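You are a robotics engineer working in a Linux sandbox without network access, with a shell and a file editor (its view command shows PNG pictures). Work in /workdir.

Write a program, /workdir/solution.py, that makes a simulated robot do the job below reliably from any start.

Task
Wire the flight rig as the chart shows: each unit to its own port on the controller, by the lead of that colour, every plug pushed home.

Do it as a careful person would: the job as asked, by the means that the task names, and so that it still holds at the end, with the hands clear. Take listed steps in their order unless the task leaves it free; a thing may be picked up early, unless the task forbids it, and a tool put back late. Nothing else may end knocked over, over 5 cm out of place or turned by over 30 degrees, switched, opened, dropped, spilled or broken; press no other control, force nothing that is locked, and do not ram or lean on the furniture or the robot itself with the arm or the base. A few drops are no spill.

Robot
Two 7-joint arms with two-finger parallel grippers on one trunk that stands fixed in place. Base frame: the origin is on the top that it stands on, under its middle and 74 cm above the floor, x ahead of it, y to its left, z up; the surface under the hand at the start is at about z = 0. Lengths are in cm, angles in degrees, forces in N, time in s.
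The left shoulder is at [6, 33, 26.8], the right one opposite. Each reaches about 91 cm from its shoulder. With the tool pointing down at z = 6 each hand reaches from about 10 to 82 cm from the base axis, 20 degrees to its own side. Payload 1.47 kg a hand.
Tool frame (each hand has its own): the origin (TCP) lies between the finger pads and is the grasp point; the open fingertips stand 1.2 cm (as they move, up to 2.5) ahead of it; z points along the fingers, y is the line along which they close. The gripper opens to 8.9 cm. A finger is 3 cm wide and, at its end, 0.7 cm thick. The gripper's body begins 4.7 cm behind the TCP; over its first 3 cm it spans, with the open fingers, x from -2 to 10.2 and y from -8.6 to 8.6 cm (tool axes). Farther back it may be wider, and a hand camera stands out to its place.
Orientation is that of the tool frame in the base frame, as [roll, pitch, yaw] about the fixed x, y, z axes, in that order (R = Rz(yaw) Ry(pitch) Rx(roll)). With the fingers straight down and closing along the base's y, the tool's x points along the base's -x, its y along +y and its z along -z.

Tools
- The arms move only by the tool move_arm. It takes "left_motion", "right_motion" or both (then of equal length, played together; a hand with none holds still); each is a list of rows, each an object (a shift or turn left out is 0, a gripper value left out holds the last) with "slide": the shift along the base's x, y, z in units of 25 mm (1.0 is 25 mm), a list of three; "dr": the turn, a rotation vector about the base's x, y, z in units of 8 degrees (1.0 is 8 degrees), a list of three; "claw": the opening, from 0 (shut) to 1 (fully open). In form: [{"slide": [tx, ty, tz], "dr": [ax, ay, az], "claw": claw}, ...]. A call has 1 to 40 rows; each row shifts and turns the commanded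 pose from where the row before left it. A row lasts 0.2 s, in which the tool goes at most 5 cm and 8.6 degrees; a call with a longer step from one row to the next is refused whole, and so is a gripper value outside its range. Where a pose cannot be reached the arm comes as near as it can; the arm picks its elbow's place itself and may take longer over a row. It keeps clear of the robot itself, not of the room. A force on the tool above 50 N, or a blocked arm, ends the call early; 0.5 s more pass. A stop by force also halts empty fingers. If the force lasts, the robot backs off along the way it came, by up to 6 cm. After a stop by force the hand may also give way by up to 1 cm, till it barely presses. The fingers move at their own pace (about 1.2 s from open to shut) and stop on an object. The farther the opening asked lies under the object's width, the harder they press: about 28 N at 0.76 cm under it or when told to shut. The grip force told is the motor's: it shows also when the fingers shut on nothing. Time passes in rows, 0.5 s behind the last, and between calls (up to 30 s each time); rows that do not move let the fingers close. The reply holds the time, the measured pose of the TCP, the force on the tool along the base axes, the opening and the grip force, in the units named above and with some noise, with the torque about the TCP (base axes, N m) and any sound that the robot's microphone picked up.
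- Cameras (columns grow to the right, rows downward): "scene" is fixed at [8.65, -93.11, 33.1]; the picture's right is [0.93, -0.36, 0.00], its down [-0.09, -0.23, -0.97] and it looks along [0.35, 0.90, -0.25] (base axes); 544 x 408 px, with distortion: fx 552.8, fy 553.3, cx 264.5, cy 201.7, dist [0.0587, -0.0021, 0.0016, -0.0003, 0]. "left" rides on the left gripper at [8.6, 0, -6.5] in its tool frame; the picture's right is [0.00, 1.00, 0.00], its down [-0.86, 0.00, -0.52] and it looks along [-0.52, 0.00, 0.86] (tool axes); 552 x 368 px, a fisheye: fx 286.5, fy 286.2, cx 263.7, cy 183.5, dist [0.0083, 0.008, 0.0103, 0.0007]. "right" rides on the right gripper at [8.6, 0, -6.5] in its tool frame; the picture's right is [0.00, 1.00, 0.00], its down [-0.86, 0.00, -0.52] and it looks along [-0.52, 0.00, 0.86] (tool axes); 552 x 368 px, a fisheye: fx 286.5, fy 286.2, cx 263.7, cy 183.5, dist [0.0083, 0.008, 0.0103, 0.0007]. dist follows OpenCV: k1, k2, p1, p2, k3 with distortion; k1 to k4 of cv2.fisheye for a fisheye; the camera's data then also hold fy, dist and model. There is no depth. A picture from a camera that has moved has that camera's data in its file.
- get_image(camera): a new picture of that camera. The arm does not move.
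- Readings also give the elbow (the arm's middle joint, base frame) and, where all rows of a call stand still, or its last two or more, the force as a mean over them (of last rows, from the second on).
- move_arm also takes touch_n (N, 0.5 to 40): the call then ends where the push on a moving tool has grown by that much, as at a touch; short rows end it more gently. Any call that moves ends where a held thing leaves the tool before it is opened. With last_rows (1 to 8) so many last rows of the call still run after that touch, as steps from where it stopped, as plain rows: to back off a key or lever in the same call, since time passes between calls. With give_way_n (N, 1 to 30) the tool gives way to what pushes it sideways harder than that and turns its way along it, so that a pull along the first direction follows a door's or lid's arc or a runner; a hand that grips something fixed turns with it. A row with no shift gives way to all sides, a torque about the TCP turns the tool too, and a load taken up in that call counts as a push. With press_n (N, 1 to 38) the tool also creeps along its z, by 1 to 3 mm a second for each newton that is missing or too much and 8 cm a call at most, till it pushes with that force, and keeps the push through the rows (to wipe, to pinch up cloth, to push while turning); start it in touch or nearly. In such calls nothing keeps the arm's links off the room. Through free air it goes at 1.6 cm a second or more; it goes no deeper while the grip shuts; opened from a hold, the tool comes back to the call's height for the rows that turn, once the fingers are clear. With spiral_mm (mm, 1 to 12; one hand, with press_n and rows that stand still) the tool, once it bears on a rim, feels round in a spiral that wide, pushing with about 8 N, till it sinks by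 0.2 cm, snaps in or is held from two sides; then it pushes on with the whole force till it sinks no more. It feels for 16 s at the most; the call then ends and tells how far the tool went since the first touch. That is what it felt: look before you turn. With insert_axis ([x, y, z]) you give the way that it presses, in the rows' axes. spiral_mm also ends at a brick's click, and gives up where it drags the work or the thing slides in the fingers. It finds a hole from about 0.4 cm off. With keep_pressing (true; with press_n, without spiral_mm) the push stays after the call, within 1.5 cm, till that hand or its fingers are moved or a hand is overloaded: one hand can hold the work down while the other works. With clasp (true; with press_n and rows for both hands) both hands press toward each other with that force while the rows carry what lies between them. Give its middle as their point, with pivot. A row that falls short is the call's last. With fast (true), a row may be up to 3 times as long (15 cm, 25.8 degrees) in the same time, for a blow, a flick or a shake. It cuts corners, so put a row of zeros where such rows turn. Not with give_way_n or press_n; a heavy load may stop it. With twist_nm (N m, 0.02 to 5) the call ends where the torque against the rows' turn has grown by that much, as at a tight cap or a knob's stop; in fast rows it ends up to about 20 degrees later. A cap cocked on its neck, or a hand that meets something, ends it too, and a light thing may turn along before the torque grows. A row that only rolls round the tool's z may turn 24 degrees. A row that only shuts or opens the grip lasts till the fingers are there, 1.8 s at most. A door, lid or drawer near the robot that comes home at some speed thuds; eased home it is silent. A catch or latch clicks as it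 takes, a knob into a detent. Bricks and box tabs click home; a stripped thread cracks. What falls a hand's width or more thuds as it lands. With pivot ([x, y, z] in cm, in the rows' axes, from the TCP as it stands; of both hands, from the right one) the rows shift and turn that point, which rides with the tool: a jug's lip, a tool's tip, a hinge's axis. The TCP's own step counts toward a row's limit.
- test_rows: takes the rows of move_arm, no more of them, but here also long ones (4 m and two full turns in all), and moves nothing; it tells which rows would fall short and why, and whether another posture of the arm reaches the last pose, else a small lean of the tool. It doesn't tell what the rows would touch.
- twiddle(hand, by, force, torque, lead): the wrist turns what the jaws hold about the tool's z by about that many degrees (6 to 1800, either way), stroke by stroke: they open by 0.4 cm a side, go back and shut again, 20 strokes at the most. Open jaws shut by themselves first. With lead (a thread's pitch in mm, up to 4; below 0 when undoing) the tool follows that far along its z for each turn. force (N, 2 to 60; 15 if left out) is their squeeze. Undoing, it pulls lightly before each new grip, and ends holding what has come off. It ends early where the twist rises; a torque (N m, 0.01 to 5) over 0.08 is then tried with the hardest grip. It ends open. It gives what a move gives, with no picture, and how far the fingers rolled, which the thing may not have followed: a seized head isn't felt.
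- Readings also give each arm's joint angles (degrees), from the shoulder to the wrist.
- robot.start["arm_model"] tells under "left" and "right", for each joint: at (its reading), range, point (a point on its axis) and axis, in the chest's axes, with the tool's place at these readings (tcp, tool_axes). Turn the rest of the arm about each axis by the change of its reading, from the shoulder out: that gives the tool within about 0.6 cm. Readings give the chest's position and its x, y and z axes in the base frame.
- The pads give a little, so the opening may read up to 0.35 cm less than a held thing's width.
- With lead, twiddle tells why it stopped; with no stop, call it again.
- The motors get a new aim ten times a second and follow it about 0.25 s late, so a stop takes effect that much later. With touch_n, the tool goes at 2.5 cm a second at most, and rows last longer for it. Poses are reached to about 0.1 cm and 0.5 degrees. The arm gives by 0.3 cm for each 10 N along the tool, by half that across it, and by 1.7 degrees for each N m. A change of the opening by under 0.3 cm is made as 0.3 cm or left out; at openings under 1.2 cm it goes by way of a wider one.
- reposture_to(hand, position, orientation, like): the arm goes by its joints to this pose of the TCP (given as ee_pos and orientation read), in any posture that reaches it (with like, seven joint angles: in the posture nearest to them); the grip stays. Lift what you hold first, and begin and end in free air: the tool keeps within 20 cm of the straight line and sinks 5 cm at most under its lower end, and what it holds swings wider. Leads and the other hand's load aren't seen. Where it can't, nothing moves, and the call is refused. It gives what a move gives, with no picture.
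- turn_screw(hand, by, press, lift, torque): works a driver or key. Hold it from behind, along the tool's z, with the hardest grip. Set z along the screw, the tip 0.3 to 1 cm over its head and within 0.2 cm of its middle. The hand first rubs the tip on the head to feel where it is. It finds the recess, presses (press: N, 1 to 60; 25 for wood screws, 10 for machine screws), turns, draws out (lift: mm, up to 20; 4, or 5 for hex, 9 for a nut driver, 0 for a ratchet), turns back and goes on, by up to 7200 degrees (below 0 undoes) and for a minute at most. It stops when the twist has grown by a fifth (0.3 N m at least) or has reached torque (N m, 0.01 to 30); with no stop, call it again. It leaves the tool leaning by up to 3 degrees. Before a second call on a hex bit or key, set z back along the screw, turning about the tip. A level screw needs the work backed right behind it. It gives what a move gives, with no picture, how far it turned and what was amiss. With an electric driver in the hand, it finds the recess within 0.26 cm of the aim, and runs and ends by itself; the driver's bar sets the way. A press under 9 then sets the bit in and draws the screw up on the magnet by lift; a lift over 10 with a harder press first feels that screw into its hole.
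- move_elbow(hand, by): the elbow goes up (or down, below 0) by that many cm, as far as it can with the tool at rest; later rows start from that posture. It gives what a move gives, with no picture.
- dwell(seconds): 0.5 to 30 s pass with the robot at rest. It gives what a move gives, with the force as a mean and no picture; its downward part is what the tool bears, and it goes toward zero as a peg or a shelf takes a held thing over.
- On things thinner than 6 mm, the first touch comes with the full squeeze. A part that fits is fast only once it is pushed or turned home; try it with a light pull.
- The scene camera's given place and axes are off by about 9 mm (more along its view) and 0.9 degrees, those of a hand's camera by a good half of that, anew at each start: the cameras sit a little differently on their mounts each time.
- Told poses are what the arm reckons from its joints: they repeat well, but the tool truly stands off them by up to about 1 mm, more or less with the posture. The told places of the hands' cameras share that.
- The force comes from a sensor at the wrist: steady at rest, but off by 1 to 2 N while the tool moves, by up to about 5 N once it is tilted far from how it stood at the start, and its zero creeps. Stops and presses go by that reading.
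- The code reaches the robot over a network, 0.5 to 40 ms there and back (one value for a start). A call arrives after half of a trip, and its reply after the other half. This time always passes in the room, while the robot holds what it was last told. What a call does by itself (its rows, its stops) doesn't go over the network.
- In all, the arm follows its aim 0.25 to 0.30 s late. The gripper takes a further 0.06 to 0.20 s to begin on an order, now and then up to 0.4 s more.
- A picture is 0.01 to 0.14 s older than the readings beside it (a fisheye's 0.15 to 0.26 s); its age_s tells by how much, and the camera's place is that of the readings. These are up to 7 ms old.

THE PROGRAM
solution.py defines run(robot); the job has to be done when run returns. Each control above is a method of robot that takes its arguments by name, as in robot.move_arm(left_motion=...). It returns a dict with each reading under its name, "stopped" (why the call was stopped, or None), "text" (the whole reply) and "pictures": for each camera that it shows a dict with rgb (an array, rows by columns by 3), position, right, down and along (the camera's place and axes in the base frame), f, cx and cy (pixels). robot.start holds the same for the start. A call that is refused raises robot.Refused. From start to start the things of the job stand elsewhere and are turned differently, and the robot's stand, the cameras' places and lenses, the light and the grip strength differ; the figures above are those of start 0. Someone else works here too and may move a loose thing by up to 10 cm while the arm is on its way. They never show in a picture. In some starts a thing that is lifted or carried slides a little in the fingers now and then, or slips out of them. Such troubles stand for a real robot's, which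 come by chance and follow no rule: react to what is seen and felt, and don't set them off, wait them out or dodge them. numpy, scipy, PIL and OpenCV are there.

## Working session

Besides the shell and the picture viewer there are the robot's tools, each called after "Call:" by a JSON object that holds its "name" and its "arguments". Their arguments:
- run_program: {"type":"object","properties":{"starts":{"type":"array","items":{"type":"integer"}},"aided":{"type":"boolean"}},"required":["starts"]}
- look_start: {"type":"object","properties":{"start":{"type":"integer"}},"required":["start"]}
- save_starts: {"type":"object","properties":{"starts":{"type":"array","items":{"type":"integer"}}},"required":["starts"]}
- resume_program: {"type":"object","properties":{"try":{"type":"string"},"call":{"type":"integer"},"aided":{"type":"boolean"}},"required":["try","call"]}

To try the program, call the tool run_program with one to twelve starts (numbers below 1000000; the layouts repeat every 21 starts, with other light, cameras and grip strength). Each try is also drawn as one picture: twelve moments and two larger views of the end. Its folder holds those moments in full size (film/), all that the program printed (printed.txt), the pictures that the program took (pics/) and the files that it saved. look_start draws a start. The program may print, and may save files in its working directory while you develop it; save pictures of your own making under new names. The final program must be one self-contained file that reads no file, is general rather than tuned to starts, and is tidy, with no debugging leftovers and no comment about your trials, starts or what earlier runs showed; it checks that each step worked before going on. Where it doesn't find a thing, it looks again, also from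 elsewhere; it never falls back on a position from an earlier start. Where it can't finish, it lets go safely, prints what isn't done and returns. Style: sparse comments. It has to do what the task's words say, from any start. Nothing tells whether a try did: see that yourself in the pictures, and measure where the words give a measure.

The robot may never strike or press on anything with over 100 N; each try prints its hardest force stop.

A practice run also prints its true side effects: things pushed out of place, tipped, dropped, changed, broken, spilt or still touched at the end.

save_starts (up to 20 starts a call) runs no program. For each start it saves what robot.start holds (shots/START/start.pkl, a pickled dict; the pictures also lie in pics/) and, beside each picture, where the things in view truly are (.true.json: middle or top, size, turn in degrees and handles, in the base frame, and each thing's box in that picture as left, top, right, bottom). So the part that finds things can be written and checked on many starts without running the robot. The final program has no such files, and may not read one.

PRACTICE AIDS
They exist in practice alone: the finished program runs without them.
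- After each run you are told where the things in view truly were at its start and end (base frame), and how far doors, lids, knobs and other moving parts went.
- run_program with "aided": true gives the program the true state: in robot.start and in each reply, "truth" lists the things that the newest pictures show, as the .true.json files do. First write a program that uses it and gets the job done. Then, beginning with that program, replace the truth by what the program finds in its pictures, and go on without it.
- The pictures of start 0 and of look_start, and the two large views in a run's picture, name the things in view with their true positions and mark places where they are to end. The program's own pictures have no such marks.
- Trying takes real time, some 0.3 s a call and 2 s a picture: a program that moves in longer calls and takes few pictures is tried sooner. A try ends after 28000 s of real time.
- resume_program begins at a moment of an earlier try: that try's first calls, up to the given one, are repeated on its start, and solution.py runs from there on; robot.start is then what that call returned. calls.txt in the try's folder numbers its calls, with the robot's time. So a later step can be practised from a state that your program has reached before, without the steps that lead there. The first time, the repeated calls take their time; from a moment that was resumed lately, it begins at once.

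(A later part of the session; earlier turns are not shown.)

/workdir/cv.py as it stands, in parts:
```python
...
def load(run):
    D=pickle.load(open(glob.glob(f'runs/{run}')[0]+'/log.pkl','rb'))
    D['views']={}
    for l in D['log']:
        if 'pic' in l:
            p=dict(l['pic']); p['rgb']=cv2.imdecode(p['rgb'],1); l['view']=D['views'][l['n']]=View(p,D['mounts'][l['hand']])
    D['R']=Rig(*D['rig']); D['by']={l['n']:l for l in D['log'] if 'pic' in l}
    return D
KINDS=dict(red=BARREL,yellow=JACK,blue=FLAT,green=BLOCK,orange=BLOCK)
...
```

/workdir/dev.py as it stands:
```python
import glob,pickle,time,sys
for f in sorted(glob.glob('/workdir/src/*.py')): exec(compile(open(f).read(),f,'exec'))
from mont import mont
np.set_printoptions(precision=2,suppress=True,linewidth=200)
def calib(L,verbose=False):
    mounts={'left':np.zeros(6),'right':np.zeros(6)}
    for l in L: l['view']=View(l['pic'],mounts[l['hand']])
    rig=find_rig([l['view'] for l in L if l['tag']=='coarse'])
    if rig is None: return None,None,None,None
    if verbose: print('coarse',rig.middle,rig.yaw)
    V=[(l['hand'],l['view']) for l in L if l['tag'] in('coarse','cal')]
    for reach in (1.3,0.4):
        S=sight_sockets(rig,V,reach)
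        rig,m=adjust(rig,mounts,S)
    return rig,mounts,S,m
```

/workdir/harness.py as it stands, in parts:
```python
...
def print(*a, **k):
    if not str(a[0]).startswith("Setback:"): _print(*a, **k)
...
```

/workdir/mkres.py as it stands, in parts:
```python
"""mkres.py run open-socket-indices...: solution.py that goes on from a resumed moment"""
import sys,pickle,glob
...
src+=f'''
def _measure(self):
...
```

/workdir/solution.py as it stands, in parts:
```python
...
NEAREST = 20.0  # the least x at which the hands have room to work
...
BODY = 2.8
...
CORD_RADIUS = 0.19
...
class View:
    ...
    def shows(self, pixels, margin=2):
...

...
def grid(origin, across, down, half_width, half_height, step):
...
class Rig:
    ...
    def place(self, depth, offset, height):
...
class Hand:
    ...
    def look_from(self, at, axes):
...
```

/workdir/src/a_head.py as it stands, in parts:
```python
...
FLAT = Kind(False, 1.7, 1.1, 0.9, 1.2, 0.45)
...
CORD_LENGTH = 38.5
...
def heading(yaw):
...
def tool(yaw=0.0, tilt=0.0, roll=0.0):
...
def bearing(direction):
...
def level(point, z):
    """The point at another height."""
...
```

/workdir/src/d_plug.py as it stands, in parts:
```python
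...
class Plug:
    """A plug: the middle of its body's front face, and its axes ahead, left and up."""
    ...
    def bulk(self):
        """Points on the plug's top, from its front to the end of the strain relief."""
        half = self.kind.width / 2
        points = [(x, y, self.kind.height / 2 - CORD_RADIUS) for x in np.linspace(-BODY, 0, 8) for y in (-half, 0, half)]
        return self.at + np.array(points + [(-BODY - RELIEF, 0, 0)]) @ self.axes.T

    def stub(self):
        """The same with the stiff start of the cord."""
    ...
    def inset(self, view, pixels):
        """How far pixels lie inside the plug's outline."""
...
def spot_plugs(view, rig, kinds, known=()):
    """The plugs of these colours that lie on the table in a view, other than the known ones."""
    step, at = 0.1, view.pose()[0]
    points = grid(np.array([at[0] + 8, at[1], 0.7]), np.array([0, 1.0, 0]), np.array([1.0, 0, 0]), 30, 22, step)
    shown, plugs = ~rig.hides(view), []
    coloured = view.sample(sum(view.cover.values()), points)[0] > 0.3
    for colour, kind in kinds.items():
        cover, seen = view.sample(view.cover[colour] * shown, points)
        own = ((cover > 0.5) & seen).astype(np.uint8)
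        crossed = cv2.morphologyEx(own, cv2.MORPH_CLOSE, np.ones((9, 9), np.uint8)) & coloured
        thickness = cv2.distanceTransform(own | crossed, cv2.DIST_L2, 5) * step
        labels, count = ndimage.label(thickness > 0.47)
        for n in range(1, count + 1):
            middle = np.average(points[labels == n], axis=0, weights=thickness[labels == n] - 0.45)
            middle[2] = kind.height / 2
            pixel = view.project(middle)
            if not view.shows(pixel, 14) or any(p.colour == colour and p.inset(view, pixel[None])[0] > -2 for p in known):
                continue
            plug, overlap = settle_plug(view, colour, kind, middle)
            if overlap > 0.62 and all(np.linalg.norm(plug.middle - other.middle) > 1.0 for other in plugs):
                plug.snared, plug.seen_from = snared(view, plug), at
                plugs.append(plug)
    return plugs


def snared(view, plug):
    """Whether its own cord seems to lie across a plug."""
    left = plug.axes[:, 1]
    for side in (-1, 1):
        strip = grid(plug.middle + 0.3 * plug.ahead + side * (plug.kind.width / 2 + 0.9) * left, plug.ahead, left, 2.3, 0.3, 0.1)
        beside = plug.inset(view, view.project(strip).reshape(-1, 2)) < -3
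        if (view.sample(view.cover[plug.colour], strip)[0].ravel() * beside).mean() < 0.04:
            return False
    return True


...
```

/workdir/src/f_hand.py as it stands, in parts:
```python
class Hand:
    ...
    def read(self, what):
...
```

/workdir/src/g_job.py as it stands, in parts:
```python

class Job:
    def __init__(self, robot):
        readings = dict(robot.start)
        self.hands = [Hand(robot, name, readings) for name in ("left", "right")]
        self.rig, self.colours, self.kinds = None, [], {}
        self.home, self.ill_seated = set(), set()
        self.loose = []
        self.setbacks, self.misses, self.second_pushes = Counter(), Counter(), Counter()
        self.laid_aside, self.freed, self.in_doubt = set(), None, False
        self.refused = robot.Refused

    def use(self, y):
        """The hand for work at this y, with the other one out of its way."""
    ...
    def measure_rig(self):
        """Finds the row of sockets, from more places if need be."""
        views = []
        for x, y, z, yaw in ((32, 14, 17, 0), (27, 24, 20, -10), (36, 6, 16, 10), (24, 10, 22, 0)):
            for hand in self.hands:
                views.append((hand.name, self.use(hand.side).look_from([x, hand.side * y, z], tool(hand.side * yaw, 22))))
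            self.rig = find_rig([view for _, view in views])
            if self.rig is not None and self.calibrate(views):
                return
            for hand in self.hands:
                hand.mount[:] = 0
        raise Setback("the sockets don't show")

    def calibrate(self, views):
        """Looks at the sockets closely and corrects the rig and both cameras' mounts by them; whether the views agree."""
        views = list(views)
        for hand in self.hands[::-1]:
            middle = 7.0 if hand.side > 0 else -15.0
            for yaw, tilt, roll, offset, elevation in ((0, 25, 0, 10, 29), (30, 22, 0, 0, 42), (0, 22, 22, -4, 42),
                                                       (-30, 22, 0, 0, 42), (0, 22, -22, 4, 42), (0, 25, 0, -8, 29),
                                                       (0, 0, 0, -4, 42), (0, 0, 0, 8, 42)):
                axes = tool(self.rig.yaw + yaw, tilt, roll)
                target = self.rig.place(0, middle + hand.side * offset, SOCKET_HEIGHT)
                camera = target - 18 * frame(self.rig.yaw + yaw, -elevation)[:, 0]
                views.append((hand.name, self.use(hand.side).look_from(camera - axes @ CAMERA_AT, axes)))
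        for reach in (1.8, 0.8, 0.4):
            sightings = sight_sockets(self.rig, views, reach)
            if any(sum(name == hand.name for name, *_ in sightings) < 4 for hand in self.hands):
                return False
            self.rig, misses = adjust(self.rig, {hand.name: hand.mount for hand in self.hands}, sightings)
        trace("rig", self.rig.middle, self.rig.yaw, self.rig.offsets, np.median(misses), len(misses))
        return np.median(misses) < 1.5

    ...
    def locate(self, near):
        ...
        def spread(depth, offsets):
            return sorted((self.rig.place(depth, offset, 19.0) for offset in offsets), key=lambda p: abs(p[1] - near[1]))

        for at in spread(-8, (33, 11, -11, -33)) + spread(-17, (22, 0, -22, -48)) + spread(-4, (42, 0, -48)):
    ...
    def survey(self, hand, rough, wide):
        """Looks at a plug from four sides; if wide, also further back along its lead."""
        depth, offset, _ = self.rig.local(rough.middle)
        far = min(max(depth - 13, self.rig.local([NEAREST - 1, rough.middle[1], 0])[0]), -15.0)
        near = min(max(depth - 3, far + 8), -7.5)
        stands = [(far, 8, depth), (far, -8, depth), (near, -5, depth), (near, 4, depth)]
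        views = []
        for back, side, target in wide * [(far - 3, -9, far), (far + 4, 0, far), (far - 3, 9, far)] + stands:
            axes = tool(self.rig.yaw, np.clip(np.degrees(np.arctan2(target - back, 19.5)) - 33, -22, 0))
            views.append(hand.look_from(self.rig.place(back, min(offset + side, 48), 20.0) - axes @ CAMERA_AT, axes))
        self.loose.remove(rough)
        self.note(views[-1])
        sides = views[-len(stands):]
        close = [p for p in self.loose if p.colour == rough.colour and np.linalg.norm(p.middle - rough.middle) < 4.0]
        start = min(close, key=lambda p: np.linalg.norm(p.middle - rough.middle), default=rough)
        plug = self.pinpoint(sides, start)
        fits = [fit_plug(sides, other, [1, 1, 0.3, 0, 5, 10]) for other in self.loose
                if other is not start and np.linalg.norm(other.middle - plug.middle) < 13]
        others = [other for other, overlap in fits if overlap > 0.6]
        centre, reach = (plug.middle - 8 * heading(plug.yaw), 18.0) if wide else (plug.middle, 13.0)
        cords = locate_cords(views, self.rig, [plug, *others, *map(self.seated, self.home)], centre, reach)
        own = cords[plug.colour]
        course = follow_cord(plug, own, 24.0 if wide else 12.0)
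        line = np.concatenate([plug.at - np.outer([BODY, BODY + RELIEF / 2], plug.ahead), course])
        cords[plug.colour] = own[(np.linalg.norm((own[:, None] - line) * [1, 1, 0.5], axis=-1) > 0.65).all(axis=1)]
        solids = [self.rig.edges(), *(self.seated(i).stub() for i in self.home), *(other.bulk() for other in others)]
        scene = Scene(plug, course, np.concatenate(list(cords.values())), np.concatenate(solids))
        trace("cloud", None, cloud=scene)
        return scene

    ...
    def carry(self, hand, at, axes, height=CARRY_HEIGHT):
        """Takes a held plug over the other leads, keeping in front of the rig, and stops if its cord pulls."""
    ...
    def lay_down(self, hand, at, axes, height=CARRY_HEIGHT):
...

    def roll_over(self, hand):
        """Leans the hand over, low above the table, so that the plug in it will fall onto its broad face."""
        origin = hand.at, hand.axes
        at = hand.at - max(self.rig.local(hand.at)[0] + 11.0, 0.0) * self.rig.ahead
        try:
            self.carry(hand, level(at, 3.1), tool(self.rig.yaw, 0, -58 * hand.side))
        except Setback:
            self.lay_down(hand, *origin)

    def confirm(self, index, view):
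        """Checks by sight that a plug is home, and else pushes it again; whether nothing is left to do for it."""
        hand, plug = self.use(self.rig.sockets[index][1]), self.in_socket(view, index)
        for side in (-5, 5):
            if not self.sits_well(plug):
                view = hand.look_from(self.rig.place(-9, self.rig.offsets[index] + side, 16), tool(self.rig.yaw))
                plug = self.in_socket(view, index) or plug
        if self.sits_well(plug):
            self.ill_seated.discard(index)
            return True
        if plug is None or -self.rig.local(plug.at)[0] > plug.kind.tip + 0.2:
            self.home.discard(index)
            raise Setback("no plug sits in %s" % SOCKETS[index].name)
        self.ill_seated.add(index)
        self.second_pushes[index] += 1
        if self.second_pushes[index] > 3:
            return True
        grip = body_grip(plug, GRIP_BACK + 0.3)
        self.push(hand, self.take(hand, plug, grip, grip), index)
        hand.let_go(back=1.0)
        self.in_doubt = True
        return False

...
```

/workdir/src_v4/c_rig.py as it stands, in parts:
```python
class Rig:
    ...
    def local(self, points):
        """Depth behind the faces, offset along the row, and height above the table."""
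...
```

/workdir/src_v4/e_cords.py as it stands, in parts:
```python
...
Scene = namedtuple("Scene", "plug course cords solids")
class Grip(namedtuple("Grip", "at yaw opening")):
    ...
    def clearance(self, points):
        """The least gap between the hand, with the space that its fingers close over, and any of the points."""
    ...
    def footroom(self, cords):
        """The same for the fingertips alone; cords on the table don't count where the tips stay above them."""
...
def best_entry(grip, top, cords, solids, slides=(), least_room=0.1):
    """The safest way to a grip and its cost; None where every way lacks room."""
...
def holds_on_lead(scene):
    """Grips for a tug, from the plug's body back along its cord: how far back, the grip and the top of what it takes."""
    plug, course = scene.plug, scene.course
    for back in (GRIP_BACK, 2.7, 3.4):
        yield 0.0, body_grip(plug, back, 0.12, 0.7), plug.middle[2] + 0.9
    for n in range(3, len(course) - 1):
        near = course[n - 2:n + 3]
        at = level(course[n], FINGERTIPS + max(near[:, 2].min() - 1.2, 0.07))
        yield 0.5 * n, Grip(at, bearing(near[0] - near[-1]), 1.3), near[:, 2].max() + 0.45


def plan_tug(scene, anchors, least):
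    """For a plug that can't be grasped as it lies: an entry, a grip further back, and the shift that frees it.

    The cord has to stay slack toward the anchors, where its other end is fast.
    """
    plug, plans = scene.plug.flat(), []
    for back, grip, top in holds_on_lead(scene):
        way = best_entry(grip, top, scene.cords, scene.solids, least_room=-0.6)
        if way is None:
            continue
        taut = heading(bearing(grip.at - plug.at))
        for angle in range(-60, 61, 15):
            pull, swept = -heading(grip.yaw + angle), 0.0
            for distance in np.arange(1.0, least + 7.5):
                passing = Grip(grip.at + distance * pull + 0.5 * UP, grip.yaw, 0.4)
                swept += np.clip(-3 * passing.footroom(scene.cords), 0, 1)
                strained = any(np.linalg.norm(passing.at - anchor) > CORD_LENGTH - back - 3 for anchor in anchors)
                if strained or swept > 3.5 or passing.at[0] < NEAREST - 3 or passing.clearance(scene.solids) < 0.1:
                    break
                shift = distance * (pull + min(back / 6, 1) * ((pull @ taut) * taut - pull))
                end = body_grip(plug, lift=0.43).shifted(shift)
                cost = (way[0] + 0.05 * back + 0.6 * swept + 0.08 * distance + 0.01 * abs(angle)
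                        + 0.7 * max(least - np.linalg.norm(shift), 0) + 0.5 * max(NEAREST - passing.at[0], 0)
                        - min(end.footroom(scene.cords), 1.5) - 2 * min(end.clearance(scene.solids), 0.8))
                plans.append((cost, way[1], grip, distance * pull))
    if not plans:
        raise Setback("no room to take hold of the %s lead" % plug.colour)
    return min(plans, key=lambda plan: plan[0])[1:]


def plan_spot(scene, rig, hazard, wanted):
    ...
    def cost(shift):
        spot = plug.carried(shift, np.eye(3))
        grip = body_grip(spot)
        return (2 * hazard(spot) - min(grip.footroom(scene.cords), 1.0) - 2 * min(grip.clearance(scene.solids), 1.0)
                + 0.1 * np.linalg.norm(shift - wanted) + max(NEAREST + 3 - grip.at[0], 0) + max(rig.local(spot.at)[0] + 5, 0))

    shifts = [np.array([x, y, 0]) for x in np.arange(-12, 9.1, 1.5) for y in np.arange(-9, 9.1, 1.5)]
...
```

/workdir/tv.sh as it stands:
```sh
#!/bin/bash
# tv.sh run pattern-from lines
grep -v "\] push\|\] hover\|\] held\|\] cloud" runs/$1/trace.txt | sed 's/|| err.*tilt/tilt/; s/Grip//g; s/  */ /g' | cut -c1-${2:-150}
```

View /workdir/v/a.png

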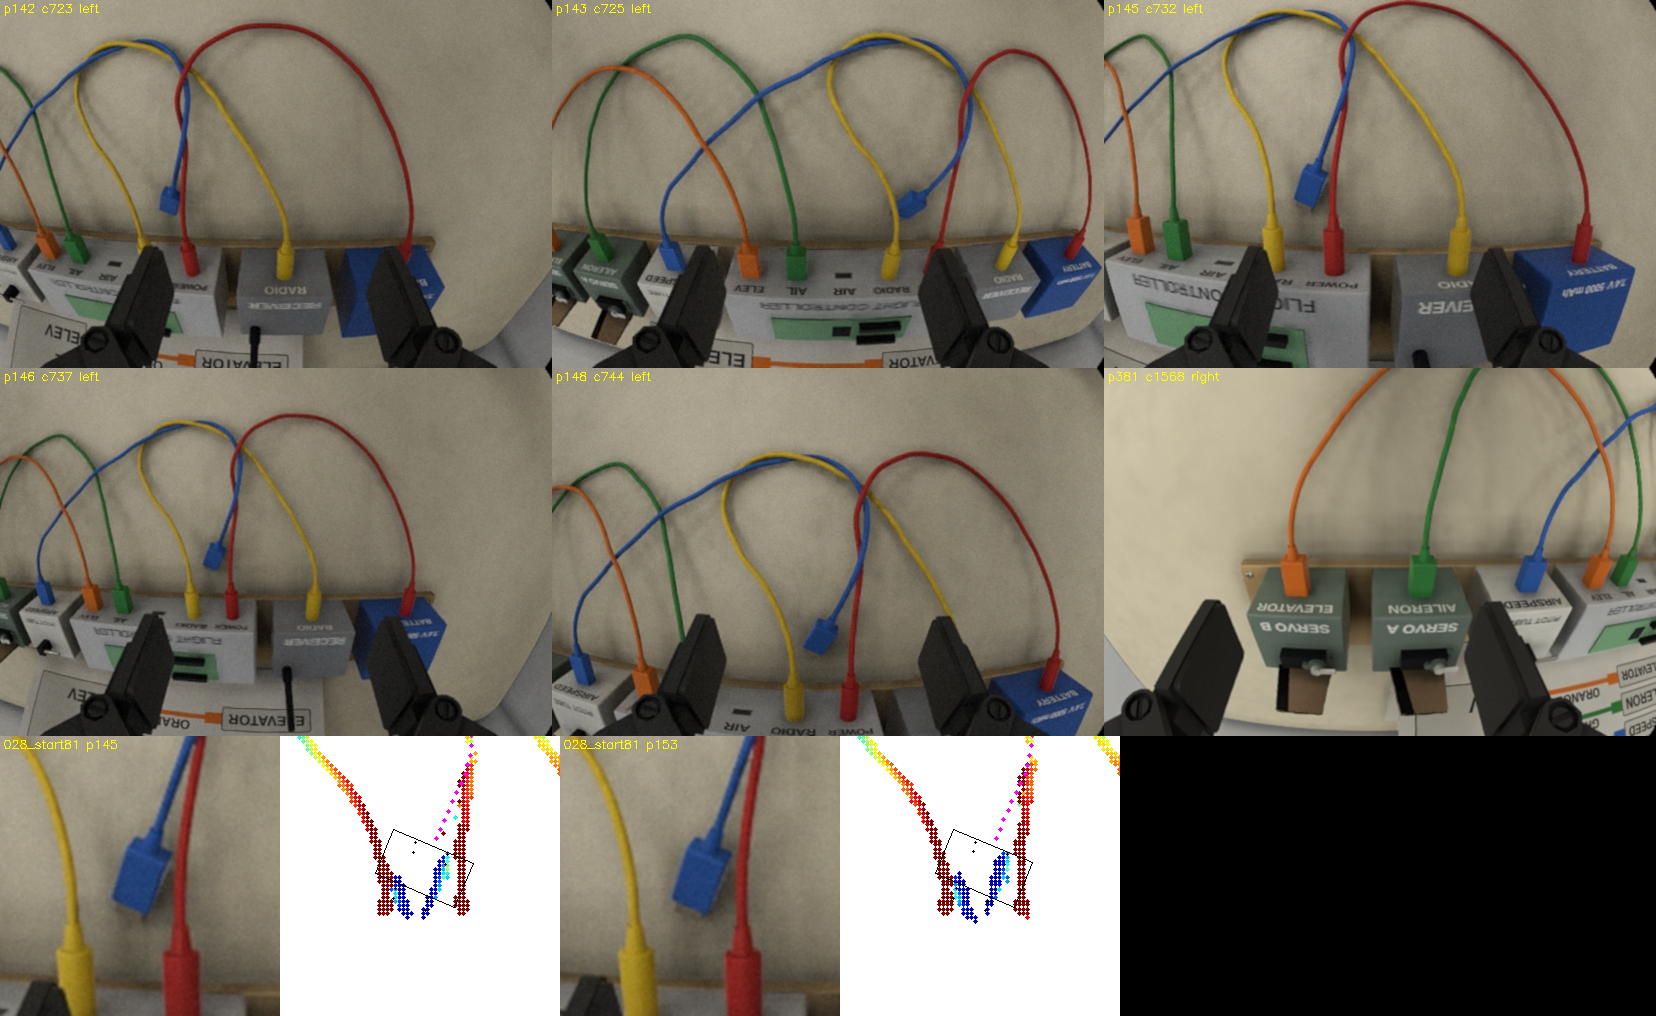

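```bash
cd /workdir; cat > t21.py <<'E'
from cv import *
def scene_of(D,n):
    l=[l for l in D['log'] if 'cloud' in l and l['pics']==n][0]
    (c,at,ax),course,obs=l['cloud']
    return Scene(Plug(c,KINDS[c],at,ax),course,obs.astype(float),l['solids'].astype(float))
if __name__=='__main__':
    D=load('028_start81'); sc=scene_of(D,153); R=D['R']
    anchor=Plug('blue',FLAT,R.sockets[7],R.axes).stub()[-1]
    for back,grip,top in list(holds_on_lead(sc))[::2]:
        way=best_entry(grip,top,sc.cords,sc.solids,least_room=-0.6)
        print(back,grip.at,round(grip.yaw),'top %.1f room %.2f clear %.2f'%(top,grip.footroom(sc.cords),grip.clearance(sc.solids)),way and round(way[0],2),'slack %.1f'%(CORD_LENGTH-back-3-np.linalg.norm(grip.at-anchor)))
E
python3 t21.py; grep -c "no room" runs/028_start81/trace.txt; grep "no room" runs/0{15,16,18,21,28}*/trace.txt | cut -d: -f1 | uniq -c
```

```text
0.0 [38.66  6.99  3.39] -23 top 2.0 room -0.93 clear -1.00 None slack 15.0
0.0 [37.42  7.51  4.05] -23 top 2.0 room -0.87 clear -1.31 None slack 14.5
2.0 [35.33  8.36  3.74] -25 top 3.1 room -1.01 clear 0.89 None slack 11.5
3.0 [34.44  8.83  3.9 ] -24 top 3.1 room -1.19 clear 1.92 None slack 9.9
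4.0 [33.51  9.18  3.9 ] -15 top 3.3 room -1.20 clear 3.10 None slack 8.4
5.0 [32.53  9.35  4.04] -11 top 3.3 room -1.17 clear 4.16 None slack 7.0
6.0 [31.55  9.55  3.87] -9 top 3.3 room -1.17 clear 5.17 None slack 5.5
7.0 [30.56  9.68  3.66] -3 top 3.3 room -1.03 clear 5.76 None slack 4.1
8.0 [29.56  9.65  2.96] 8 top 3.0 room -1.17 clear 6.44 None slack 2.8
9.0 [28.59  9.42  2.63] 19 top 2.8 room -1.17 clear 6.17 None slack 1.6
10.0 [27.68  9.01  2.61] 33 top 2.1 room -1.08 clear 6.24 None slack 0.6
11.0 [26.95  8.34  2.61] 51 top 1.7 room -1.10 clear 5.96 None slack -0.1
12.0 [26.44  7.48  2.61] 65 top 1.5 room -1.12 clear 7.22 None slack -0.6
13.0 [26.12  6.54  2.61] 79 top 1.3 room -1.20 clear 8.55 None slack -0.9
14.0 [26.07  5.54  2.61] 88 top 0.7 room -1.20 clear 9.00 None slack -1.1
15.0 [26.04  4.54  2.61] 91 top 0.7 room -1.20 clear 9.00 None slack -1.3
16.0 [26.11  3.54  2.61] 96 top 0.7 room -1.20 clear 8.50 None slack -1.4
17.0 [26.25  2.55  2.61] 101 top 0.7 room -1.19 clear 7.90 None slack -1.6
18.0 [26.48  1.58  2.61] 113 top 1.1 room -1.17 clear 6.77 None slack -1.7
19.0 [27.03  0.75  2.61] 122 top 1.5 room -0.88 clear 5.24 None slack -1.7
20.0 [27.52 -0.12  2.61] 116 top 1.5 room -1.15 clear 5.59 None slack -1.7
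21.0 [27.91 -1.04  2.61] 118 top 1.7 room -0.78 clear 5.06 None slack -1.7
22.0 [28.45 -1.88  2.61] 120 top 1.9 room -0.19 clear 4.47 0.39 slack -1.8
23.0 [28.89 -2.77  2.61] 116 top 2.0 room -0.04 clear 4.54 0.08 slack -1.8
30
     32 runs/018_start66/trace.txt
      1 runs/021_start78/trace.txt
     30 runs/028_start81/trace.txt
      1 runs/028_start83/trace.txt
      4 runs/028_start97/trace.txt
```

```bash
cd /workdir; python3 - <<'E'
def sub(f,a,b):
    s=open(f).read(); assert s.count(a)==1,(f,a,s.count(a)); open(f,'w').write(s.replace(a,b))
sub('src/e_cords.py','''        taut = heading(bearing(grip.at - plug.at))
''','''        taut = heading(bearing(grip.at - plug.at))
        tethers = [(anchor, max(CORD_LENGTH - back - 3, np.linalg.norm(grip.at - anchor))) for anchor in anchors]
''')
sub('src/e_cords.py','''any(np.linalg.norm(passing.at - anchor) > CORD_LENGTH - back - 3 for anchor in anchors)''','''any(np.linalg.norm(passing.at - anchor) > length for anchor, length in tethers)''')
f='src/g_job.py'
sub(f,'24.0 if wide else 12.0','27.0 if wide else 12.0')
s=open(f).read(); i=s.index('    def roll_over('); j=s.index('    def confirm(')
open(f,'w').write(s[:i]+'''    def roll_over(self, hand):
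        """Leans the hand over, low above the table, so that the plug in it will fall onto its broad face.

        The cord's twist may undo this, so it goes either way by turns where there is room.
        """
        origin = hand.at, hand.axes
        at = hand.at - max(self.rig.local(hand.at)[0] + 11.0, 0.0) * self.rig.ahead
        self.rolls += 1
        sense = hand.side if self.rolls % 2 == 0 and hand.side * at[1] < 22 else -hand.side
        try:
            self.carry(hand, level(at, 3.3), tool(self.rig.yaw, 0, 58 * sense))
        except Setback:
            if hand.at[2] > 4.5:
                self.lay_down(hand, *origin)

'''+s[j:])
sub(f,'''        self.laid_aside, self.freed, self.in_doubt = set(), None, False
''','''        self.laid_aside, self.freed, self.in_doubt, self.rolls = set(), None, False, 0
''')
E
python3 mkres.py 028_start81 4; grep -n "order \['AIR'\]" runs/028_start81/trace.txt | head -2
```

```text
251:[c708 p138] order ['AIR'] [6.]
255:[c737 p146] order ['AIR'] [6.]
```

Call:
{"name": "resume_program", "arguments": {"try": "028_start81", "call": 734, "aided": true}}

```text
start 81: the program ran to its end; ended at 1537 s after 242 calls; force stops 0; side effects: none; picture: runs/029_start81/film.png
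truly, at the start (base frame, cm): red rig lead middle [28.3, 29.5, 0.2]; red plug middle [38.3, 37.8, 0.7], turned -75.0 degrees; red plug middle [41.1, 27.1, 0.7], turned -75.0 degrees; yellow rig lead middle [19.2, -2.1, 0.3]; yellow plug middle [28.1, 7.5, 0.6], turned -67.0 degrees; yellow plug middle [32.3, -2.6, 0.7], turned -67.0 degrees; blue rig lead middle [23.8, 5.9, 0.2]; blue plug middle [36.7, 4.3, 0.6], turned -72.0 degrees; blue plug middle [33.3, 14.7, 0.6], turned -72.0 degrees; green rig lead middle [23.5, -15.8, 0.2]; green plug middle [31.5, -26.2, 0.7], turned -118.0 degrees; green plug middle [36.6, -16.4, 0.7], turned -118.0 degrees; orange rig lead middle [29.4, -43.3, 0.2]; orange plug middle [42.0, -47.0, 0.7], turned -81.0 degrees; orange plug middle [40.3, -36.1, 0.7], turned -82.0 degrees; wiring chart middle [64.5, -1.8, 13.3], turned -92.0 degrees
truly, at the end (base frame, cm): red rig lead middle [31.6, 16.9, 2.1]; red plug middle [42.6, 26.5, 4.5], turned -90.0 degrees; red plug middle [42.6, 8.7, 4.5], turned -89.0 degrees; yellow rig lead middle [31.3, 9.3, 2.1]; yellow plug middle [42.8, 16.5, 4.5], turned -89.0 degrees; yellow plug middle [42.9, 5.0, 4.5], turned -90.0 degrees; blue rig lead middle [31.3, -6.7, 2.2]; blue plug middle [42.6, -13.5, 4.5], turned -90.0 degrees; blue plug middle [42.6, 1.2, 4.5], turned -90.0 degrees; green rig lead middle [31.7, -12.2, 2.1]; green plug middle [42.8, -22.0, 4.5], turned -90.0 degrees; green plug middle [42.8, -2.6, 4.5], turned -90.0 degrees; orange rig lead middle [32.3, -18.3, 2.4]; orange plug middle [42.8, -30.5, 4.5], turned -91.0 degrees; orange plug middle [42.8, -6.4, 4.5], turned -90.0 degrees
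All ten plugs are home.
no room to take hold of the blue lead
asides 0, pops 0, tugs 4, slides 0, home 10, setbacks 6, calls 242, pics 52, cpu 19, wall 458
```

```bash
cd /workdir; python3 mkres.py 028_start76 6; sed -i 's/MOST_ROUNDS = 6 + 2 \* len(\[6\])/MOST_ROUNDS = 12/' solution.py; grep -n "order \['ELEV'\]" runs/028_start76/trace.txt | head -2
```

```text
277:[c981 p191] order ['ELEV'] [0.27]
283:[c1029 p201] order ['ELEV'] [1.38]
```

Call:
{"name": "resume_program", "arguments": {"try": "028_start76", "call": 985, "aided": true}}

```text
start 76: the program ran to its end; ended at 2520 s after 587 calls; force stops 0; side effects: none; picture: runs/030_start76/film.png
truly, at the start (base frame, cm): red rig lead middle [17.9, 17.9, 0.2]; red plug middle [26.4, 27.6, 0.7], turned -66.0 degrees; red plug middle [30.8, 17.5, 0.7], turned -66.0 degrees; yellow rig lead middle [18.8, -1.8, 0.3]; yellow plug middle [27.3, 8.3, 0.7], turned -65.0 degrees; yellow plug middle [32.0, -1.9, 0.7], turned -65.0 degrees; blue rig lead middle [24.9, -6.4, 0.3]; blue plug middle [31.4, -17.4, 0.6], turned -125.0 degrees; blue plug middle [37.8, -8.4, 0.6], turned -125.0 degrees; green rig lead middle [26.1, -34.5, 0.3]; green plug middle [39.2, -34.1, 0.7], turned -64.0 degrees; green plug middle [34.3, -24.3, 0.7], turned -63.0 degrees; orange rig lead middle [28.2, -44.4, 0.3]; orange plug middle [38.7, -52.3, 0.7], turned -103.0 degrees; orange plug middle [41.1, -41.6, 0.7], turned -102.0 degrees; wiring chart middle [63.8, -17.8, 13.3], turned -92.0 degrees
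truly, at the end (base frame, cm): red rig lead middle [31.5, 7.5, 2.1]; red plug middle [42.6, 16.5, 4.5], turned -90.0 degrees; red plug middle [42.6, -1.2, 4.5], turned -90.0 degrees; yellow rig lead middle [31.7, -1.6, 2.2]; yellow plug middle [42.8, 6.5, 4.5], turned -90.0 degrees; yellow plug middle [42.8, -5.0, 4.5], turned -90.0 degrees; blue rig lead middle [31.5, -15.3, 2.0]; blue plug middle [42.6, -23.5, 4.5], turned -90.0 degrees; blue plug middle [42.6, -8.8, 4.5], turned -90.0 degrees; green rig lead middle [32.8, -22.1, 2.8]; green plug middle [42.8, -32.0, 4.5], turned -91.0 degrees; green plug middle [42.8, -12.6, 4.5], turned -90.0 degrees; orange rig lead middle [30.5, -33.3, 2.3]; orange plug middle [42.8, -40.5, 4.5], turned -90.0 degrees; orange plug middle [25.6, -34.7, 1.0], turned 137.0 degrees; wiring chart middle [63.8, -17.8, 13.3], turned -92.0 degrees
Not done: no plug is home in ELEV
something is in the way of the right hand's fingers | the orange plug lay on its side | something is in the way of the right hand's fingers | the orange plug lay on its side | the orange plug lay on its side | something is in the way of the right hand's fingers | the orange plug is out of reach | the orange plug is out of reach 
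asides 0, pops 0, tugs 3, slides 3, home 9, setbacks 13, calls 587, pics 122, cpu 39, wall 864
```

```bash
cd /workdir; ./tv.sh 030_start76 150 | grep -v "\] seat\|\] order" | head -50 | cut -c1-130; python3 - <<'E'
import pickle
D=pickle.load(open('/workdir/runs/030_start76/log.pkl','rb'))
print([l['pics'] for l in D['log'] if 'cloud' in l])
E
```

```text
[c21 p6] survey orange [ 22.14 -21.76 0.69] 123.38 -1.41 6.14 0.82 tilt 90
[c21 p6] plan ELEV ([ 21.58 -22.7 3.99] 123 0.0) ([ 22.42 -22.16 2.66] 123 2.6) 0.00 
[c31 p7] STOP stopped in row 2 (right hand): the force on the tool changed by as much as was asked; the (array([ 22.34, -22.16, 4.
[c31 p7] setback something is in the way of the right hand's fingers
[c49 p12] survey orange [ 23.78 -20. 0.66] 108.66 -2.54 2.64 0.80 tilt 90
[c49 p12] plan ELEV ([ 23.3 -18.58 2.66] 109 2.6) ([ 23.94 -20.48 2.66] 109 2.6) 0.00 
[c62 p14] slid [-0.13 0.05 0. ] -1.47 0.84 tilt 90
[c63 p14] grip 1.33 28.40 [-0.08 -0. -0.01]
[c66 p14] setback the orange plug lay on its side
[c120 p23] survey orange [ 22.91 -18.78 0.77] 70.51 -3.65 6.24 0.79 tilt 90
[c122 p23] plan ELEV None None 
[c122 p23] tug ([ 22.75 -19.25 2.66] 70 2.3) ([ 22.75 -19.25 2.66] 70 2.3) [-2.07 -5.63 -0. ]
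[c128 p23] tug width 1.29
[c166 p32] survey orange [ 20.79 -23.91 0.7 ] 97.39 -3.34 0.52 0.80 tilt 90
[c168 p32] plan ELEV ([ 22.34 -24.23 3.99] 97 0.0) ([ 20.85 -24.41 2.66] 97 2.6) 5.05 
[c178 p33] STOP stopped in row 2 (right hand): the force on the tool changed by as much as was asked; the (array([ 20.68, -24.3 , 
[c178 p33] setback something is in the way of the right hand's fingers
[c217 p43] survey orange [ 19.75 -23.94 0.72] 109.32 -0.63 9.20 0.81 tilt 90
[c219 p43] plan ELEV ([ 21.35 -23.92 3.99] 108 0.0) ([ 19.92 -24.39 2.66] 108 2.6) 5.19 
[c231 p45] slid [0.3 0.26 0. ] -3.62 0.81 tilt 90
[c232 p45] grip 1.29 27.80 [-0.01 0.05 0. ]
[c241 p45] setback the orange plug lay on its side
[c280 p55] survey orange [ 19.81 -23.78 0.75] 110.10 -1.22 9.12 0.81 tilt 90
[c282 p55] plan ELEV None None 
[c282 p55] tug ([ 21.67 -24.5 4.09] 109 0.0) ([ 20.25 -24.98 2.66] 109 2.3) [ 1.92 -5.68 -0. ]
[c291 p55] tug width 1.33
[c335 p67] survey orange [ 21.25 -29.63 0.72] 140.15 -2.25 7.45 0.82 tilt 90
[c337 p67] plan ELEV ([ 20.86 -29.3 2.66] 140 2.6) ([ 21.63 -29.94 2.66] 140 2.6) 0.00 
[c351 p69] slid [-0.06 0.02 0. ] 0.72 0.84 tilt 90
[c352 p69] grip 1.33 27.90 [ 0.05 0.01 -0.02]
[c361 p69] setback the orange plug lay on its side
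[c405 p81] survey orange [ 21.25 -29.44 0.64] 138.22 -2.46 8.41 0.83 tilt 90
[c407 p81] plan ELEV ([ 20.63 -30.89 3.99] 138 0.0) ([ 21.63 -29.77 2.66] 138 2.6) 5.20 
[c414 p82] STOP stopped in row 5 (right hand): the force on the tool changed by as much as was asked; the (array([ 21.11, -30.21, 
[c416 p82] STOP stopped in row 2 (right hand): the force on the tool changed by as much as was asked; the (array([ 21.12, -30.25, 
[c416 p82] setback something is in the way of the right hand's fingers
[c460 p94] survey orange [ 21.77 -28.23 0.7 ] 128.18 -1.46 5.99 0.82 tilt 90
[c462 p94] plan ELEV None None 
[c462 p94] tug ([ 21.39 -30.16 4.09] 128 0.0) ([ 22.57 -29.24 2.66] 128 2.3) [ 4.31 -5.52 -0. ]
[c474 p94] tug width 1.33
[c504 p102] survey orange [ 25.87 -34.66 0.98] 178.29 -10.19 11.23 0.82 tilt 81
[c506 p102] plan ELEV ([ 24.86 -34.63 3.08] 178 2.6) ([ 26.36 -34.67 3.08] 178 2.6) 0.00 
[c511 p102] setback the orange plug is out of reach
[c538 p110] survey orange [ 25.86 -34.67 1.03] 178.90 -10.37 14.14 0.83 tilt 81
[c540 p110] plan ELEV ([ 24.36 -34.64 3.13] 179 2.6) ([ 26.36 -34.68 3.13] 179 2.6) 0.00 
[c545 p110] setback the orange plug is out of reach
[c572 p118] survey orange [ 25.85 -34.66 0.97] 178.34 -10.20 12.24 0.82 tilt 81
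[c574 p118] plan ELEV None None 
[c574 p118] setback no room to take hold of the orange lead
[6, 12, 23, 32, 43, 55, 67, 81, 94, 102, 110, 118]
```

```bash
cd /workdir; cat > final.py <<'E'
"""Builds solution.py from src without the trace statements."""
import ast,glob,re
parts=[]
for f in sorted(glob.glob('src/*.py')):
    s=open(f).read(); lines=s.split('\n'); drop=set()
    for n in ast.walk(ast.parse(s)):
        if isinstance(n,ast.Expr) and isinstance(n.value,ast.Call) and getattr(n.value.func,'id','')=='trace':
            drop|=set(range(n.lineno-1,n.end_lineno))
    parts.append('\n'.join(l for i,l in enumerate(lines) if i not in drop).strip('\n'))
src='\n\n\n'.join(parts)+'\n'
open('solution.py','w').write(src)
T=ast.parse(src)
assert 'trace' not in src
for i,l in enumerate(src.split('\n'),1):
    if len(l)>120: print('long',i,len(l),l.strip()[:70])
names=set()
for n in ast.walk(T):
    if isinstance(n,(ast.FunctionDef,ast.ClassDef)): names.add(n.name)
    if isinstance(n,ast.Name) and isinstance(n.ctx,ast.Store): names.add(n.id)
    if isinstance(n,ast.Attribute) and isinstance(n.ctx,ast.Store): names.add(n.attr)
    if isinstance(n,ast.alias): names.add(n.asname or n.name)
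    if isinstance(n,ast.arg): names.add(n.arg)
print('once:',[x for x in names if len(re.findall(r'\b%s\b'%x,src))<2])
for fn in ast.walk(T):
    if isinstance(fn,ast.FunctionDef):
        st={n.id for n in ast.walk(fn) if isinstance(n,ast.Name) and isinstance(n.ctx,ast.Store)}|{a.arg for a in fn.args.args}
        ld={n.id for n in ast.walk(fn) if isinstance(n,ast.Name) and isinstance(n.ctx,ast.Load)}
        if st-ld-{'_','self'}: print('unused in',fn.name,st-ld-{'_','self'})
print(len(src.split('\n')),'lines')
E
python3 final.py
```

```text
long 387 121 points = [(x, y, self.kind.height / 2 - CORD_RADIUS) for x in np.linsp
long 482 122 if not view.shows(pixel, 14) or any(p.colour == colour and p.inset(vie
long 495 129 strip = grid(plug.middle + 0.3 * plug.ahead + side * (plug.kind.width 
long 684 121 """Grips for a tug, from the plug's body back along its cord: how far 
long 733 126 + 0.1 * np.linalg.norm(shift - wanted) + max(NEAREST + 3 - grip.at[0],
long 978 122 views.append((hand.name, self.use(hand.side).look_from([x, hand.side *
long 987 122 """Looks at the sockets closely and corrects the rig and both cameras'
long 1029 121 return sorted((self.rig.place(depth, offset, 19.0) for offset in offse
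once: []
1356 lines
```

```bash
cd /workdir; python3 - <<'E'
def sub(f,a,b):
    s=open(f).read(); assert s.count(a)==1,(f,a,s.count(a)); open(f,'w').write(s.replace(a,b))
f='src/d_plug.py'
sub(f,'''        half = self.kind.width / 2
        points = [(x, y, self.kind.height / 2 - CORD_RADIUS) for x in np.linspace(-BODY, 0, 8) for y in (-half, 0, half)]
''','''        half, top = self.kind.width / 2, self.kind.height / 2 - CORD_RADIUS
        points = [(x, y, top) for x in np.linspace(-BODY, 0, 8) for y in (-half, 0, half)]
''')
sub(f,'''            if not view.shows(pixel, 14) or any(p.colour == colour and p.inset(view, pixel[None])[0] > -2 for p in known):
''','''            is_known = any(plug.colour == colour and plug.inset(view, pixel[None])[0] > -2 for plug in known)
            if is_known or not view.shows(pixel, 14):
''')
sub(f,'''        strip = grid(plug.middle + 0.3 * plug.ahead + side * (plug.kind.width / 2 + 0.9) * left, plug.ahead, left, 2.3, 0.3, 0.1)
''','''        middle = plug.middle + 0.3 * plug.ahead + side * (plug.kind.width / 2 + 0.9) * left
        strip = grid(middle, plug.ahead, left, 2.3, 0.3, 0.1)
''')
f='src/e_cords.py'
sub(f,'''    """Grips for a tug, from the plug's body back along its cord: how far back, the grip and the top of what it takes."""''','''    """Holds for a tug, from the plug back along its cord: how far back, the grip, and the top of what it takes."""''')
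sub(f,'''                + 0.1 * np.linalg.norm(shift - wanted) + max(NEAREST + 3 - grip.at[0], 0) + max(rig.local(spot.at)[0] + 5, 0))
''','''                + 0.1 * np.linalg.norm(shift - wanted)
                + max(NEAREST + 3 - grip.at[0], 0) + max(rig.local(spot.at)[0] + 5, 0))
''')
f='src/g_job.py'
sub(f,'''                views.append((hand.name, self.use(hand.side).look_from([x, hand.side * y, z], tool(hand.side * yaw, 22))))
''','''                view = self.use(hand.side).look_from([x, hand.side * y, z], tool(hand.side * yaw, 22))
                views.append((hand.name, view))
''')
sub(f,'''        """Looks at the sockets closely and corrects the rig and both cameras' mounts by them; whether the views agree."""''','''        """Corrects the rig and both cameras' mounts by close looks at the sockets; whether the views agree."""''')
sub(f,'''            return sorted((self.rig.place(depth, offset, 19.0) for offset in offsets), key=lambda p: abs(p[1] - near[1]))
''','''            places = [self.rig.place(depth, offset, 19.0) for offset in offsets]
            return sorted(places, key=lambda at: abs(at[1] - near[1]))
''')
sub(f,'''class Job:
    def __init__''','''class Job:
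    """What is known of the rig and the leads, and the steps that wire them."""

    def __init__''')
E
python3 final.py; sed -n '/^class Job/,$p' solution.py | sed -n '1,20p;95,135p;235,420p'
```

```text
once: []
1363 lines
class Job:
    """What is known of the rig and the leads, and the steps that wire them."""

    def __init__(self, robot):
        readings = dict(robot.start)
        self.hands = [Hand(robot, name, readings) for name in ("left", "right")]
        self.rig, self.colours, self.kinds = None, [], {}
        self.home, self.ill_seated = set(), set()
        self.loose = []
        self.setbacks, self.misses, self.second_pushes = Counter(), Counter(), Counter()
        self.laid_aside, self.freed, self.in_doubt, self.rolls = set(), None, False, 0
        self.refused = robot.Refused

    def use(self, y):
        """The hand for work at this y, with the other one out of its way."""
        hand, other = self.hands if y > 0 else self.hands[::-1]
        other.park()
        return hand

    def seated(self, index):
            sockets = self.open_sockets(colour)
            plugs = sorted((p for p in self.loose if p.colour == colour), key=lambda p: -p.middle @ self.rig.left)
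            if len(plugs) == 1:
                sockets = [min(sockets, key=lambda i: np.linalg.norm(self.rig.sockets[i] - plugs[0].at))]
            for plug, index in zip(plugs, sockets):
                moves.append(Move(plug, index, self.seated(index), next((p for p in plugs if p is not plug), None)))
        return moves

    def choose(self):
        """The next move; where its plug is only to be laid aside, also the rating of places and the wanted shift."""
        moves = self.moves()
        outlook = Outlook(moves, [self.seated(index) for index in self.home])
        order = outlook.order([0.5 * self.setbacks[move.index] - 2.5 * (move.index == self.freed) for move in moves])
        snaring = [n for n, move in enumerate(moves) if move.mate is not None and move.mate.snared]
        for candidates, wanted in ((snaring, -12 * self.rig.ahead), (outlook.endangered(order), np.zeros(3))):
            for n in candidates:
                if moves[n].index not in self.laid_aside:
                    self.laid_aside.add(moves[n].index)
                    return moves[n], (outlook.hazard(order, n), wanted)
        return moves[order[0]], None

    def pinpoint(self, views, rough):
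        """A loose plug's true pose; it may lie on top of something, and so nearer to where it was seen from."""
        for share in (0.0, 0.1, 0.18, 0.25):
            guess = rough.carried(share * (rough.seen_from - rough.middle), np.eye(3))
            plug, overlap = fit_plug(views, guess, [1, 1, 0.5, 0 if rough.kind.round else 15, 8, 15], (1.0, 0.5, 0.3))
            if overlap > 0.6 and np.linalg.norm(self.rig.sockets - plug.at, axis=1).min() > 0.8:
                if abs(plug.middle[2] - plug.kind.height / 2) < 0.25 and abs(plug.pitch) < 5:
                    return fit_plug(views, plug.flat(), [1, 1, 0, 0, 0, 10], (0.3,))[0]
                return plug
        self.in_doubt = True
        raise Setback("the %s plug isn't where it was" % rough.colour)

    def survey(self, hand, rough, wide):
        """Looks at a plug from four sides; if wide, also further back along its lead."""
        depth, offset, _ = self.rig.local(rough.middle)
        far = min(max(depth - 13, self.rig.local([NEAREST - 1, rough.middle[1], 0])[0]), -15.0)
        near = min(max(depth - 3, far + 8), -7.5)
        stands = [(far, 8, depth), (far, -8, depth), (near, -5, depth), (near, 4, depth)]
        views = []
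        for back, side, target in wide * [(far - 3, -9, far), (far + 4, 0, far), (far - 3, 9, far)] + stands:

    def sits_well(self, plug):
        return (plug is not None and -self.rig.local(plug.at)[0] < FLUSH_WITHIN
                and abs(wrap(plug.yaw - self.rig.yaw)) < SQUARE_WITHIN)

    def insert(self, hand, held, index):
        """Takes a held plug to its socket and pushes it home; else lays it down again."""
        origin, tip = (hand.at, hand.axes), held.kind.tip
        try:
            self.carry(hand, *self.aim(held, index, tip + 1.2))
            if not self.still_held(hand, held):
                raise Setback("the %s plug has slipped" % held.colour)
            hand.go(*self.aim(held, index, tip + 0.35), speed=2.0, within=0.04, touch_n=5)
            if not self.push(hand, held, index):
                out = tip + 0.8 - self.gap(hand, held, index)
                hand.play(-0.25 * self.rig.ahead)
                if hand.reach(hand.at - out * self.rig.ahead, speed=1.5, touch_n=14):
                    raise Setback("the %s plug didn't go into %s" % (held.colour, SOCKETS[index].name))
        except Setback:
            if hand.read("width") > 0.15:
                self.lay_down(hand, *origin)
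            raise
        hand.let_go(back=1.0)
        self.home.add(index)
        self.confirm(index, hand.look())

    def lay_down(self, hand, at, axes, height=CARRY_HEIGHT):
        at = at - max(self.rig.local(at)[0] + 6.0, 0.0) * self.rig.ahead
        try:
            self.carry(hand, at + 0.2 * UP, axes, height)
        except Setback:
            hand.reach(level(hand.at, at[2] + 0.2), speed=2.5, touch_n=4)

    def roll_over(self, hand):
        """Leans the hand over, low above the table, so that the plug in it will fall onto its broad face.

        The cord's twist may undo this, so it goes either way by turns where there is room.
        """
        origin = hand.at, hand.axes
        at = hand.at - max(self.rig.local(hand.at)[0] + 11.0, 0.0) * self.rig.ahead
        self.rolls += 1
        sense = hand.side if self.rolls % 2 == 0 and hand.side * at[1] < 22 else -hand.side
        try:
            self.carry(hand, level(at, 3.3), tool(self.rig.yaw, 0, 58 * sense))
        except Setback:
            if hand.at[2] > 4.5:
                self.lay_down(hand, *origin)

    def confirm(self, index, view):
        """Checks by sight that a plug is home, and else pushes it again; whether nothing is left to do for it."""
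        hand, plug = self.use(self.rig.sockets[index][1]), self.in_socket(view, index)
        for side in (-5, 5):
            if not self.sits_well(plug):
                view = hand.look_from(self.rig.place(-9, self.rig.offsets[index] + side, 16), tool(self.rig.yaw))
                plug = self.in_socket(view, index) or plug
        if self.sits_well(plug):
            self.ill_seated.discard(index)
            return True
        if plug is None or -self.rig.local(plug.at)[0] > plug.kind.tip + 0.2:
            self.home.discard(index)
            raise Setback("no plug sits in %s" % SOCKETS[index].name)
        self.ill_seated.add(index)
        self.second_pushes[index] += 1
        if self.second_pushes[index] > 3:
            return True
        grip = body_grip(plug, GRIP_BACK + 0.3)
        self.push(hand, self.take(hand, plug, grip, grip), index)
        hand.let_go(back=1.0)
        self.in_doubt = True
        return False

    def recover(self, hand, setback):
        print("Setback: %s" % setback)
        hand.let_go()
        hand.park()

    def tug(self, hand, scene, least):
        """Draws a plug by its lead to where it can be grasped."""
        anchors = [plug.stub()[-1] for plug in map(self.seated, self.home) if plug.colour == scene.plug.colour]
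        entry, grip, shift = plan_tug(scene, anchors, least)
        if not hand.travel(level(entry.at, HOVER_HEIGHT), tool(grip.yaw), opening=entry.opening):
            raise Setback("the %s lead is out of reach" % scene.plug.colour)
        hand.enter(entry, grip)
        hand.set_fingers(0.0)
        if hand.read("width") < 0.12:
            raise Setback("the fingers missed the %s lead" % scene.plug.colour)
        if hand.reach(hand.at + 0.5 * UP, speed=2.0, touch_n=5):
            hand.reach(hand.at + shift, speed=2.5, touch_n=3)
        hand.let_go()

    def attempt(self, move, aside):
        """One go at a plug: into its socket, to a safer place, or out from under what hinders the grasp."""
        index = move.index
        hand = self.use(move.plug.middle[1] + (0.0 if aside else self.rig.sockets[index][1]))
        self.freed = None
        try:
            scene = self.survey(hand, move.plug, wide=self.setbacks[index] > 1)
            plug = scene.plug
            if self.setbacks[index] > 1:
                hand.park()
            way = None if self.misses[index] > 1 or abs(plug.pitch) > 15 else plan_grasp(scene)
            if way is None:
                if not aside:
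                    self.misses[index] = 0
                    self.setbacks[index] += 1
                    self.tug(hand, scene, min(2.0 + self.setbacks[index], 6.0))
                    self.freed = index
                return
            self.misses[index] += not aside
            spot = plan_spot(scene, self.rig, *aside) if aside else None
            held = self.take(hand, plug, *way)
            back = withdrawal(scene, *way)
            if back:
                hand.reach(hand.at - back * heading(plug.yaw) + 0.1 * UP, speed=2.0, touch_n=3)
            if aside:
                axes = spot.axes @ held.axes.T
                self.lay_down(hand, spot.at - axes @ held.at, axes, CARRY_HEIGHT + 0.4 * np.linalg.norm(aside[1]))
                hand.let_go()
            else:
                self.insert(hand, held, index)
        except (Setback, self.refused) as setback:
            self.setbacks[index] += 1
            self.recover(hand, setback)
        finally:
            self.loose = [plug for plug in self.loose if plug.colour != move.plug.colour]

    def inspect(self):
        """Looks over all sockets; whether every plug that was pushed in is still home."""
        fine, self.in_doubt = True, False
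        for hand in self.hands:
            hand.heard_pop = False
        for group in ((0, 1), (2, 3, 4), (5, 6, 7), (8, 9)):
            at = self.rig.place(-5, self.rig.offsets[list(group)].mean(), 14)
            view = self.use(at[1]).look_from(at, tool(self.rig.yaw))
            self.home.update(index for index in set(group) - self.home if self.in_socket(view, index))
            for index in self.home.intersection(group):
                try:
                    fine &= self.confirm(index, view)
                except (Setback, self.refused) as setback:
                    self.recover(self.use(self.rig.sockets[index][1]), setback)
                    fine = False
        self.loose = []
        return fine

    def work(self):
        for hand in sorted(self.hands, key=lambda hand: hand.side * hand.at[1]):
            hand.park()
        self.measure_rig()
        self.read_chart()
        near, fruitless = self.rig.sockets[0], 0
        for _ in range(MOST_ROUNDS):
            if self.in_doubt or any(hand.heard_pop for hand in self.hands):
                self.inspect()
            self.locate(near)
            if self.loose:
                move, aside = self.choose()
                self.attempt(move, aside)
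                near = move.plug.middle
            elif self.inspect():
                fruitless += 1
                if len(self.home) == len(SOCKETS) or fruitless > 2:
                    return
        self.inspect()


def run(robot):
    job = Job(robot)
    try:
        job.work()
    except (Setback, robot.Refused) as setback:
        print("Stopped: %s" % setback)
    for hand in job.hands:
        with suppress(robot.Refused):
            hand.let_go()
            hand.park()
    undone = [socket.name for index, socket in enumerate(SOCKETS) if index not in job.home - job.ill_seated]
    print("Not done: no plug is home in " + ", ".join(undone) if undone else "All ten plugs are home.")
```

```bash
cd /workdir; python3 - <<'E'
def sub(f,a,b):
    s=open(f).read(); assert s.count(a)==1,(f,a,s.count(a)); open(f,'w').write(s.replace(a,b))
f='src/g_job.py'
sub(f,'''        self.home, self.ill_seated = set(), set()
        self.loose = []
        self.setbacks, self.misses, self.second_pushes = Counter(), Counter(), Counter()
        self.laid_aside, self.freed, self.in_doubt, self.rolls = set(), None, False, 0
''','''        self.loose, self.in_doubt, self.rolls = [], False, 0
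        # These go by the number of the socket.
        self.home, self.ill_seated, self.laid_aside, self.freed = set(), set(), set(), None
        self.setbacks, self.misses, self.second_pushes = Counter(), Counter(), Counter()
''')
E
python3 final.py; cp -r src src_v5; cp solution.py final_v5.py; grep -n "#" solution.py; grep -n "open(\|pickle\|truth" solution.py
```

```text
once: []
1363 lines
19:FINGERTIPS = 2.54  # ahead of the TCP, with the fingers nearly shut
20:GRIP_BACK = 1.9  # from the front of a plug's body to the TCP
22:NEAREST = 20.0  # the least x at which the hands have room to work
23:# Wrist over, elbow a little inward: the last joint stays mid-range and the elbow keeps off the walls.
39:# Sockets from left to right: name, row of the chart, kind, rough offset from the controller's middle.
582:# A plug, the course of its cord, points on other cords (which give way) and on solids (which don't).
659:    # A cord low before or behind the body would catch on it and take it along.
742:# A loose plug, the number of its socket, the plug as it will sit there, and the lead's other plug if that is loose.
941:            # The wrist turns over with the arm stretched, so that the elbow swings no wider than the shoulder.
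960:        # These go by the number of the socket.
```

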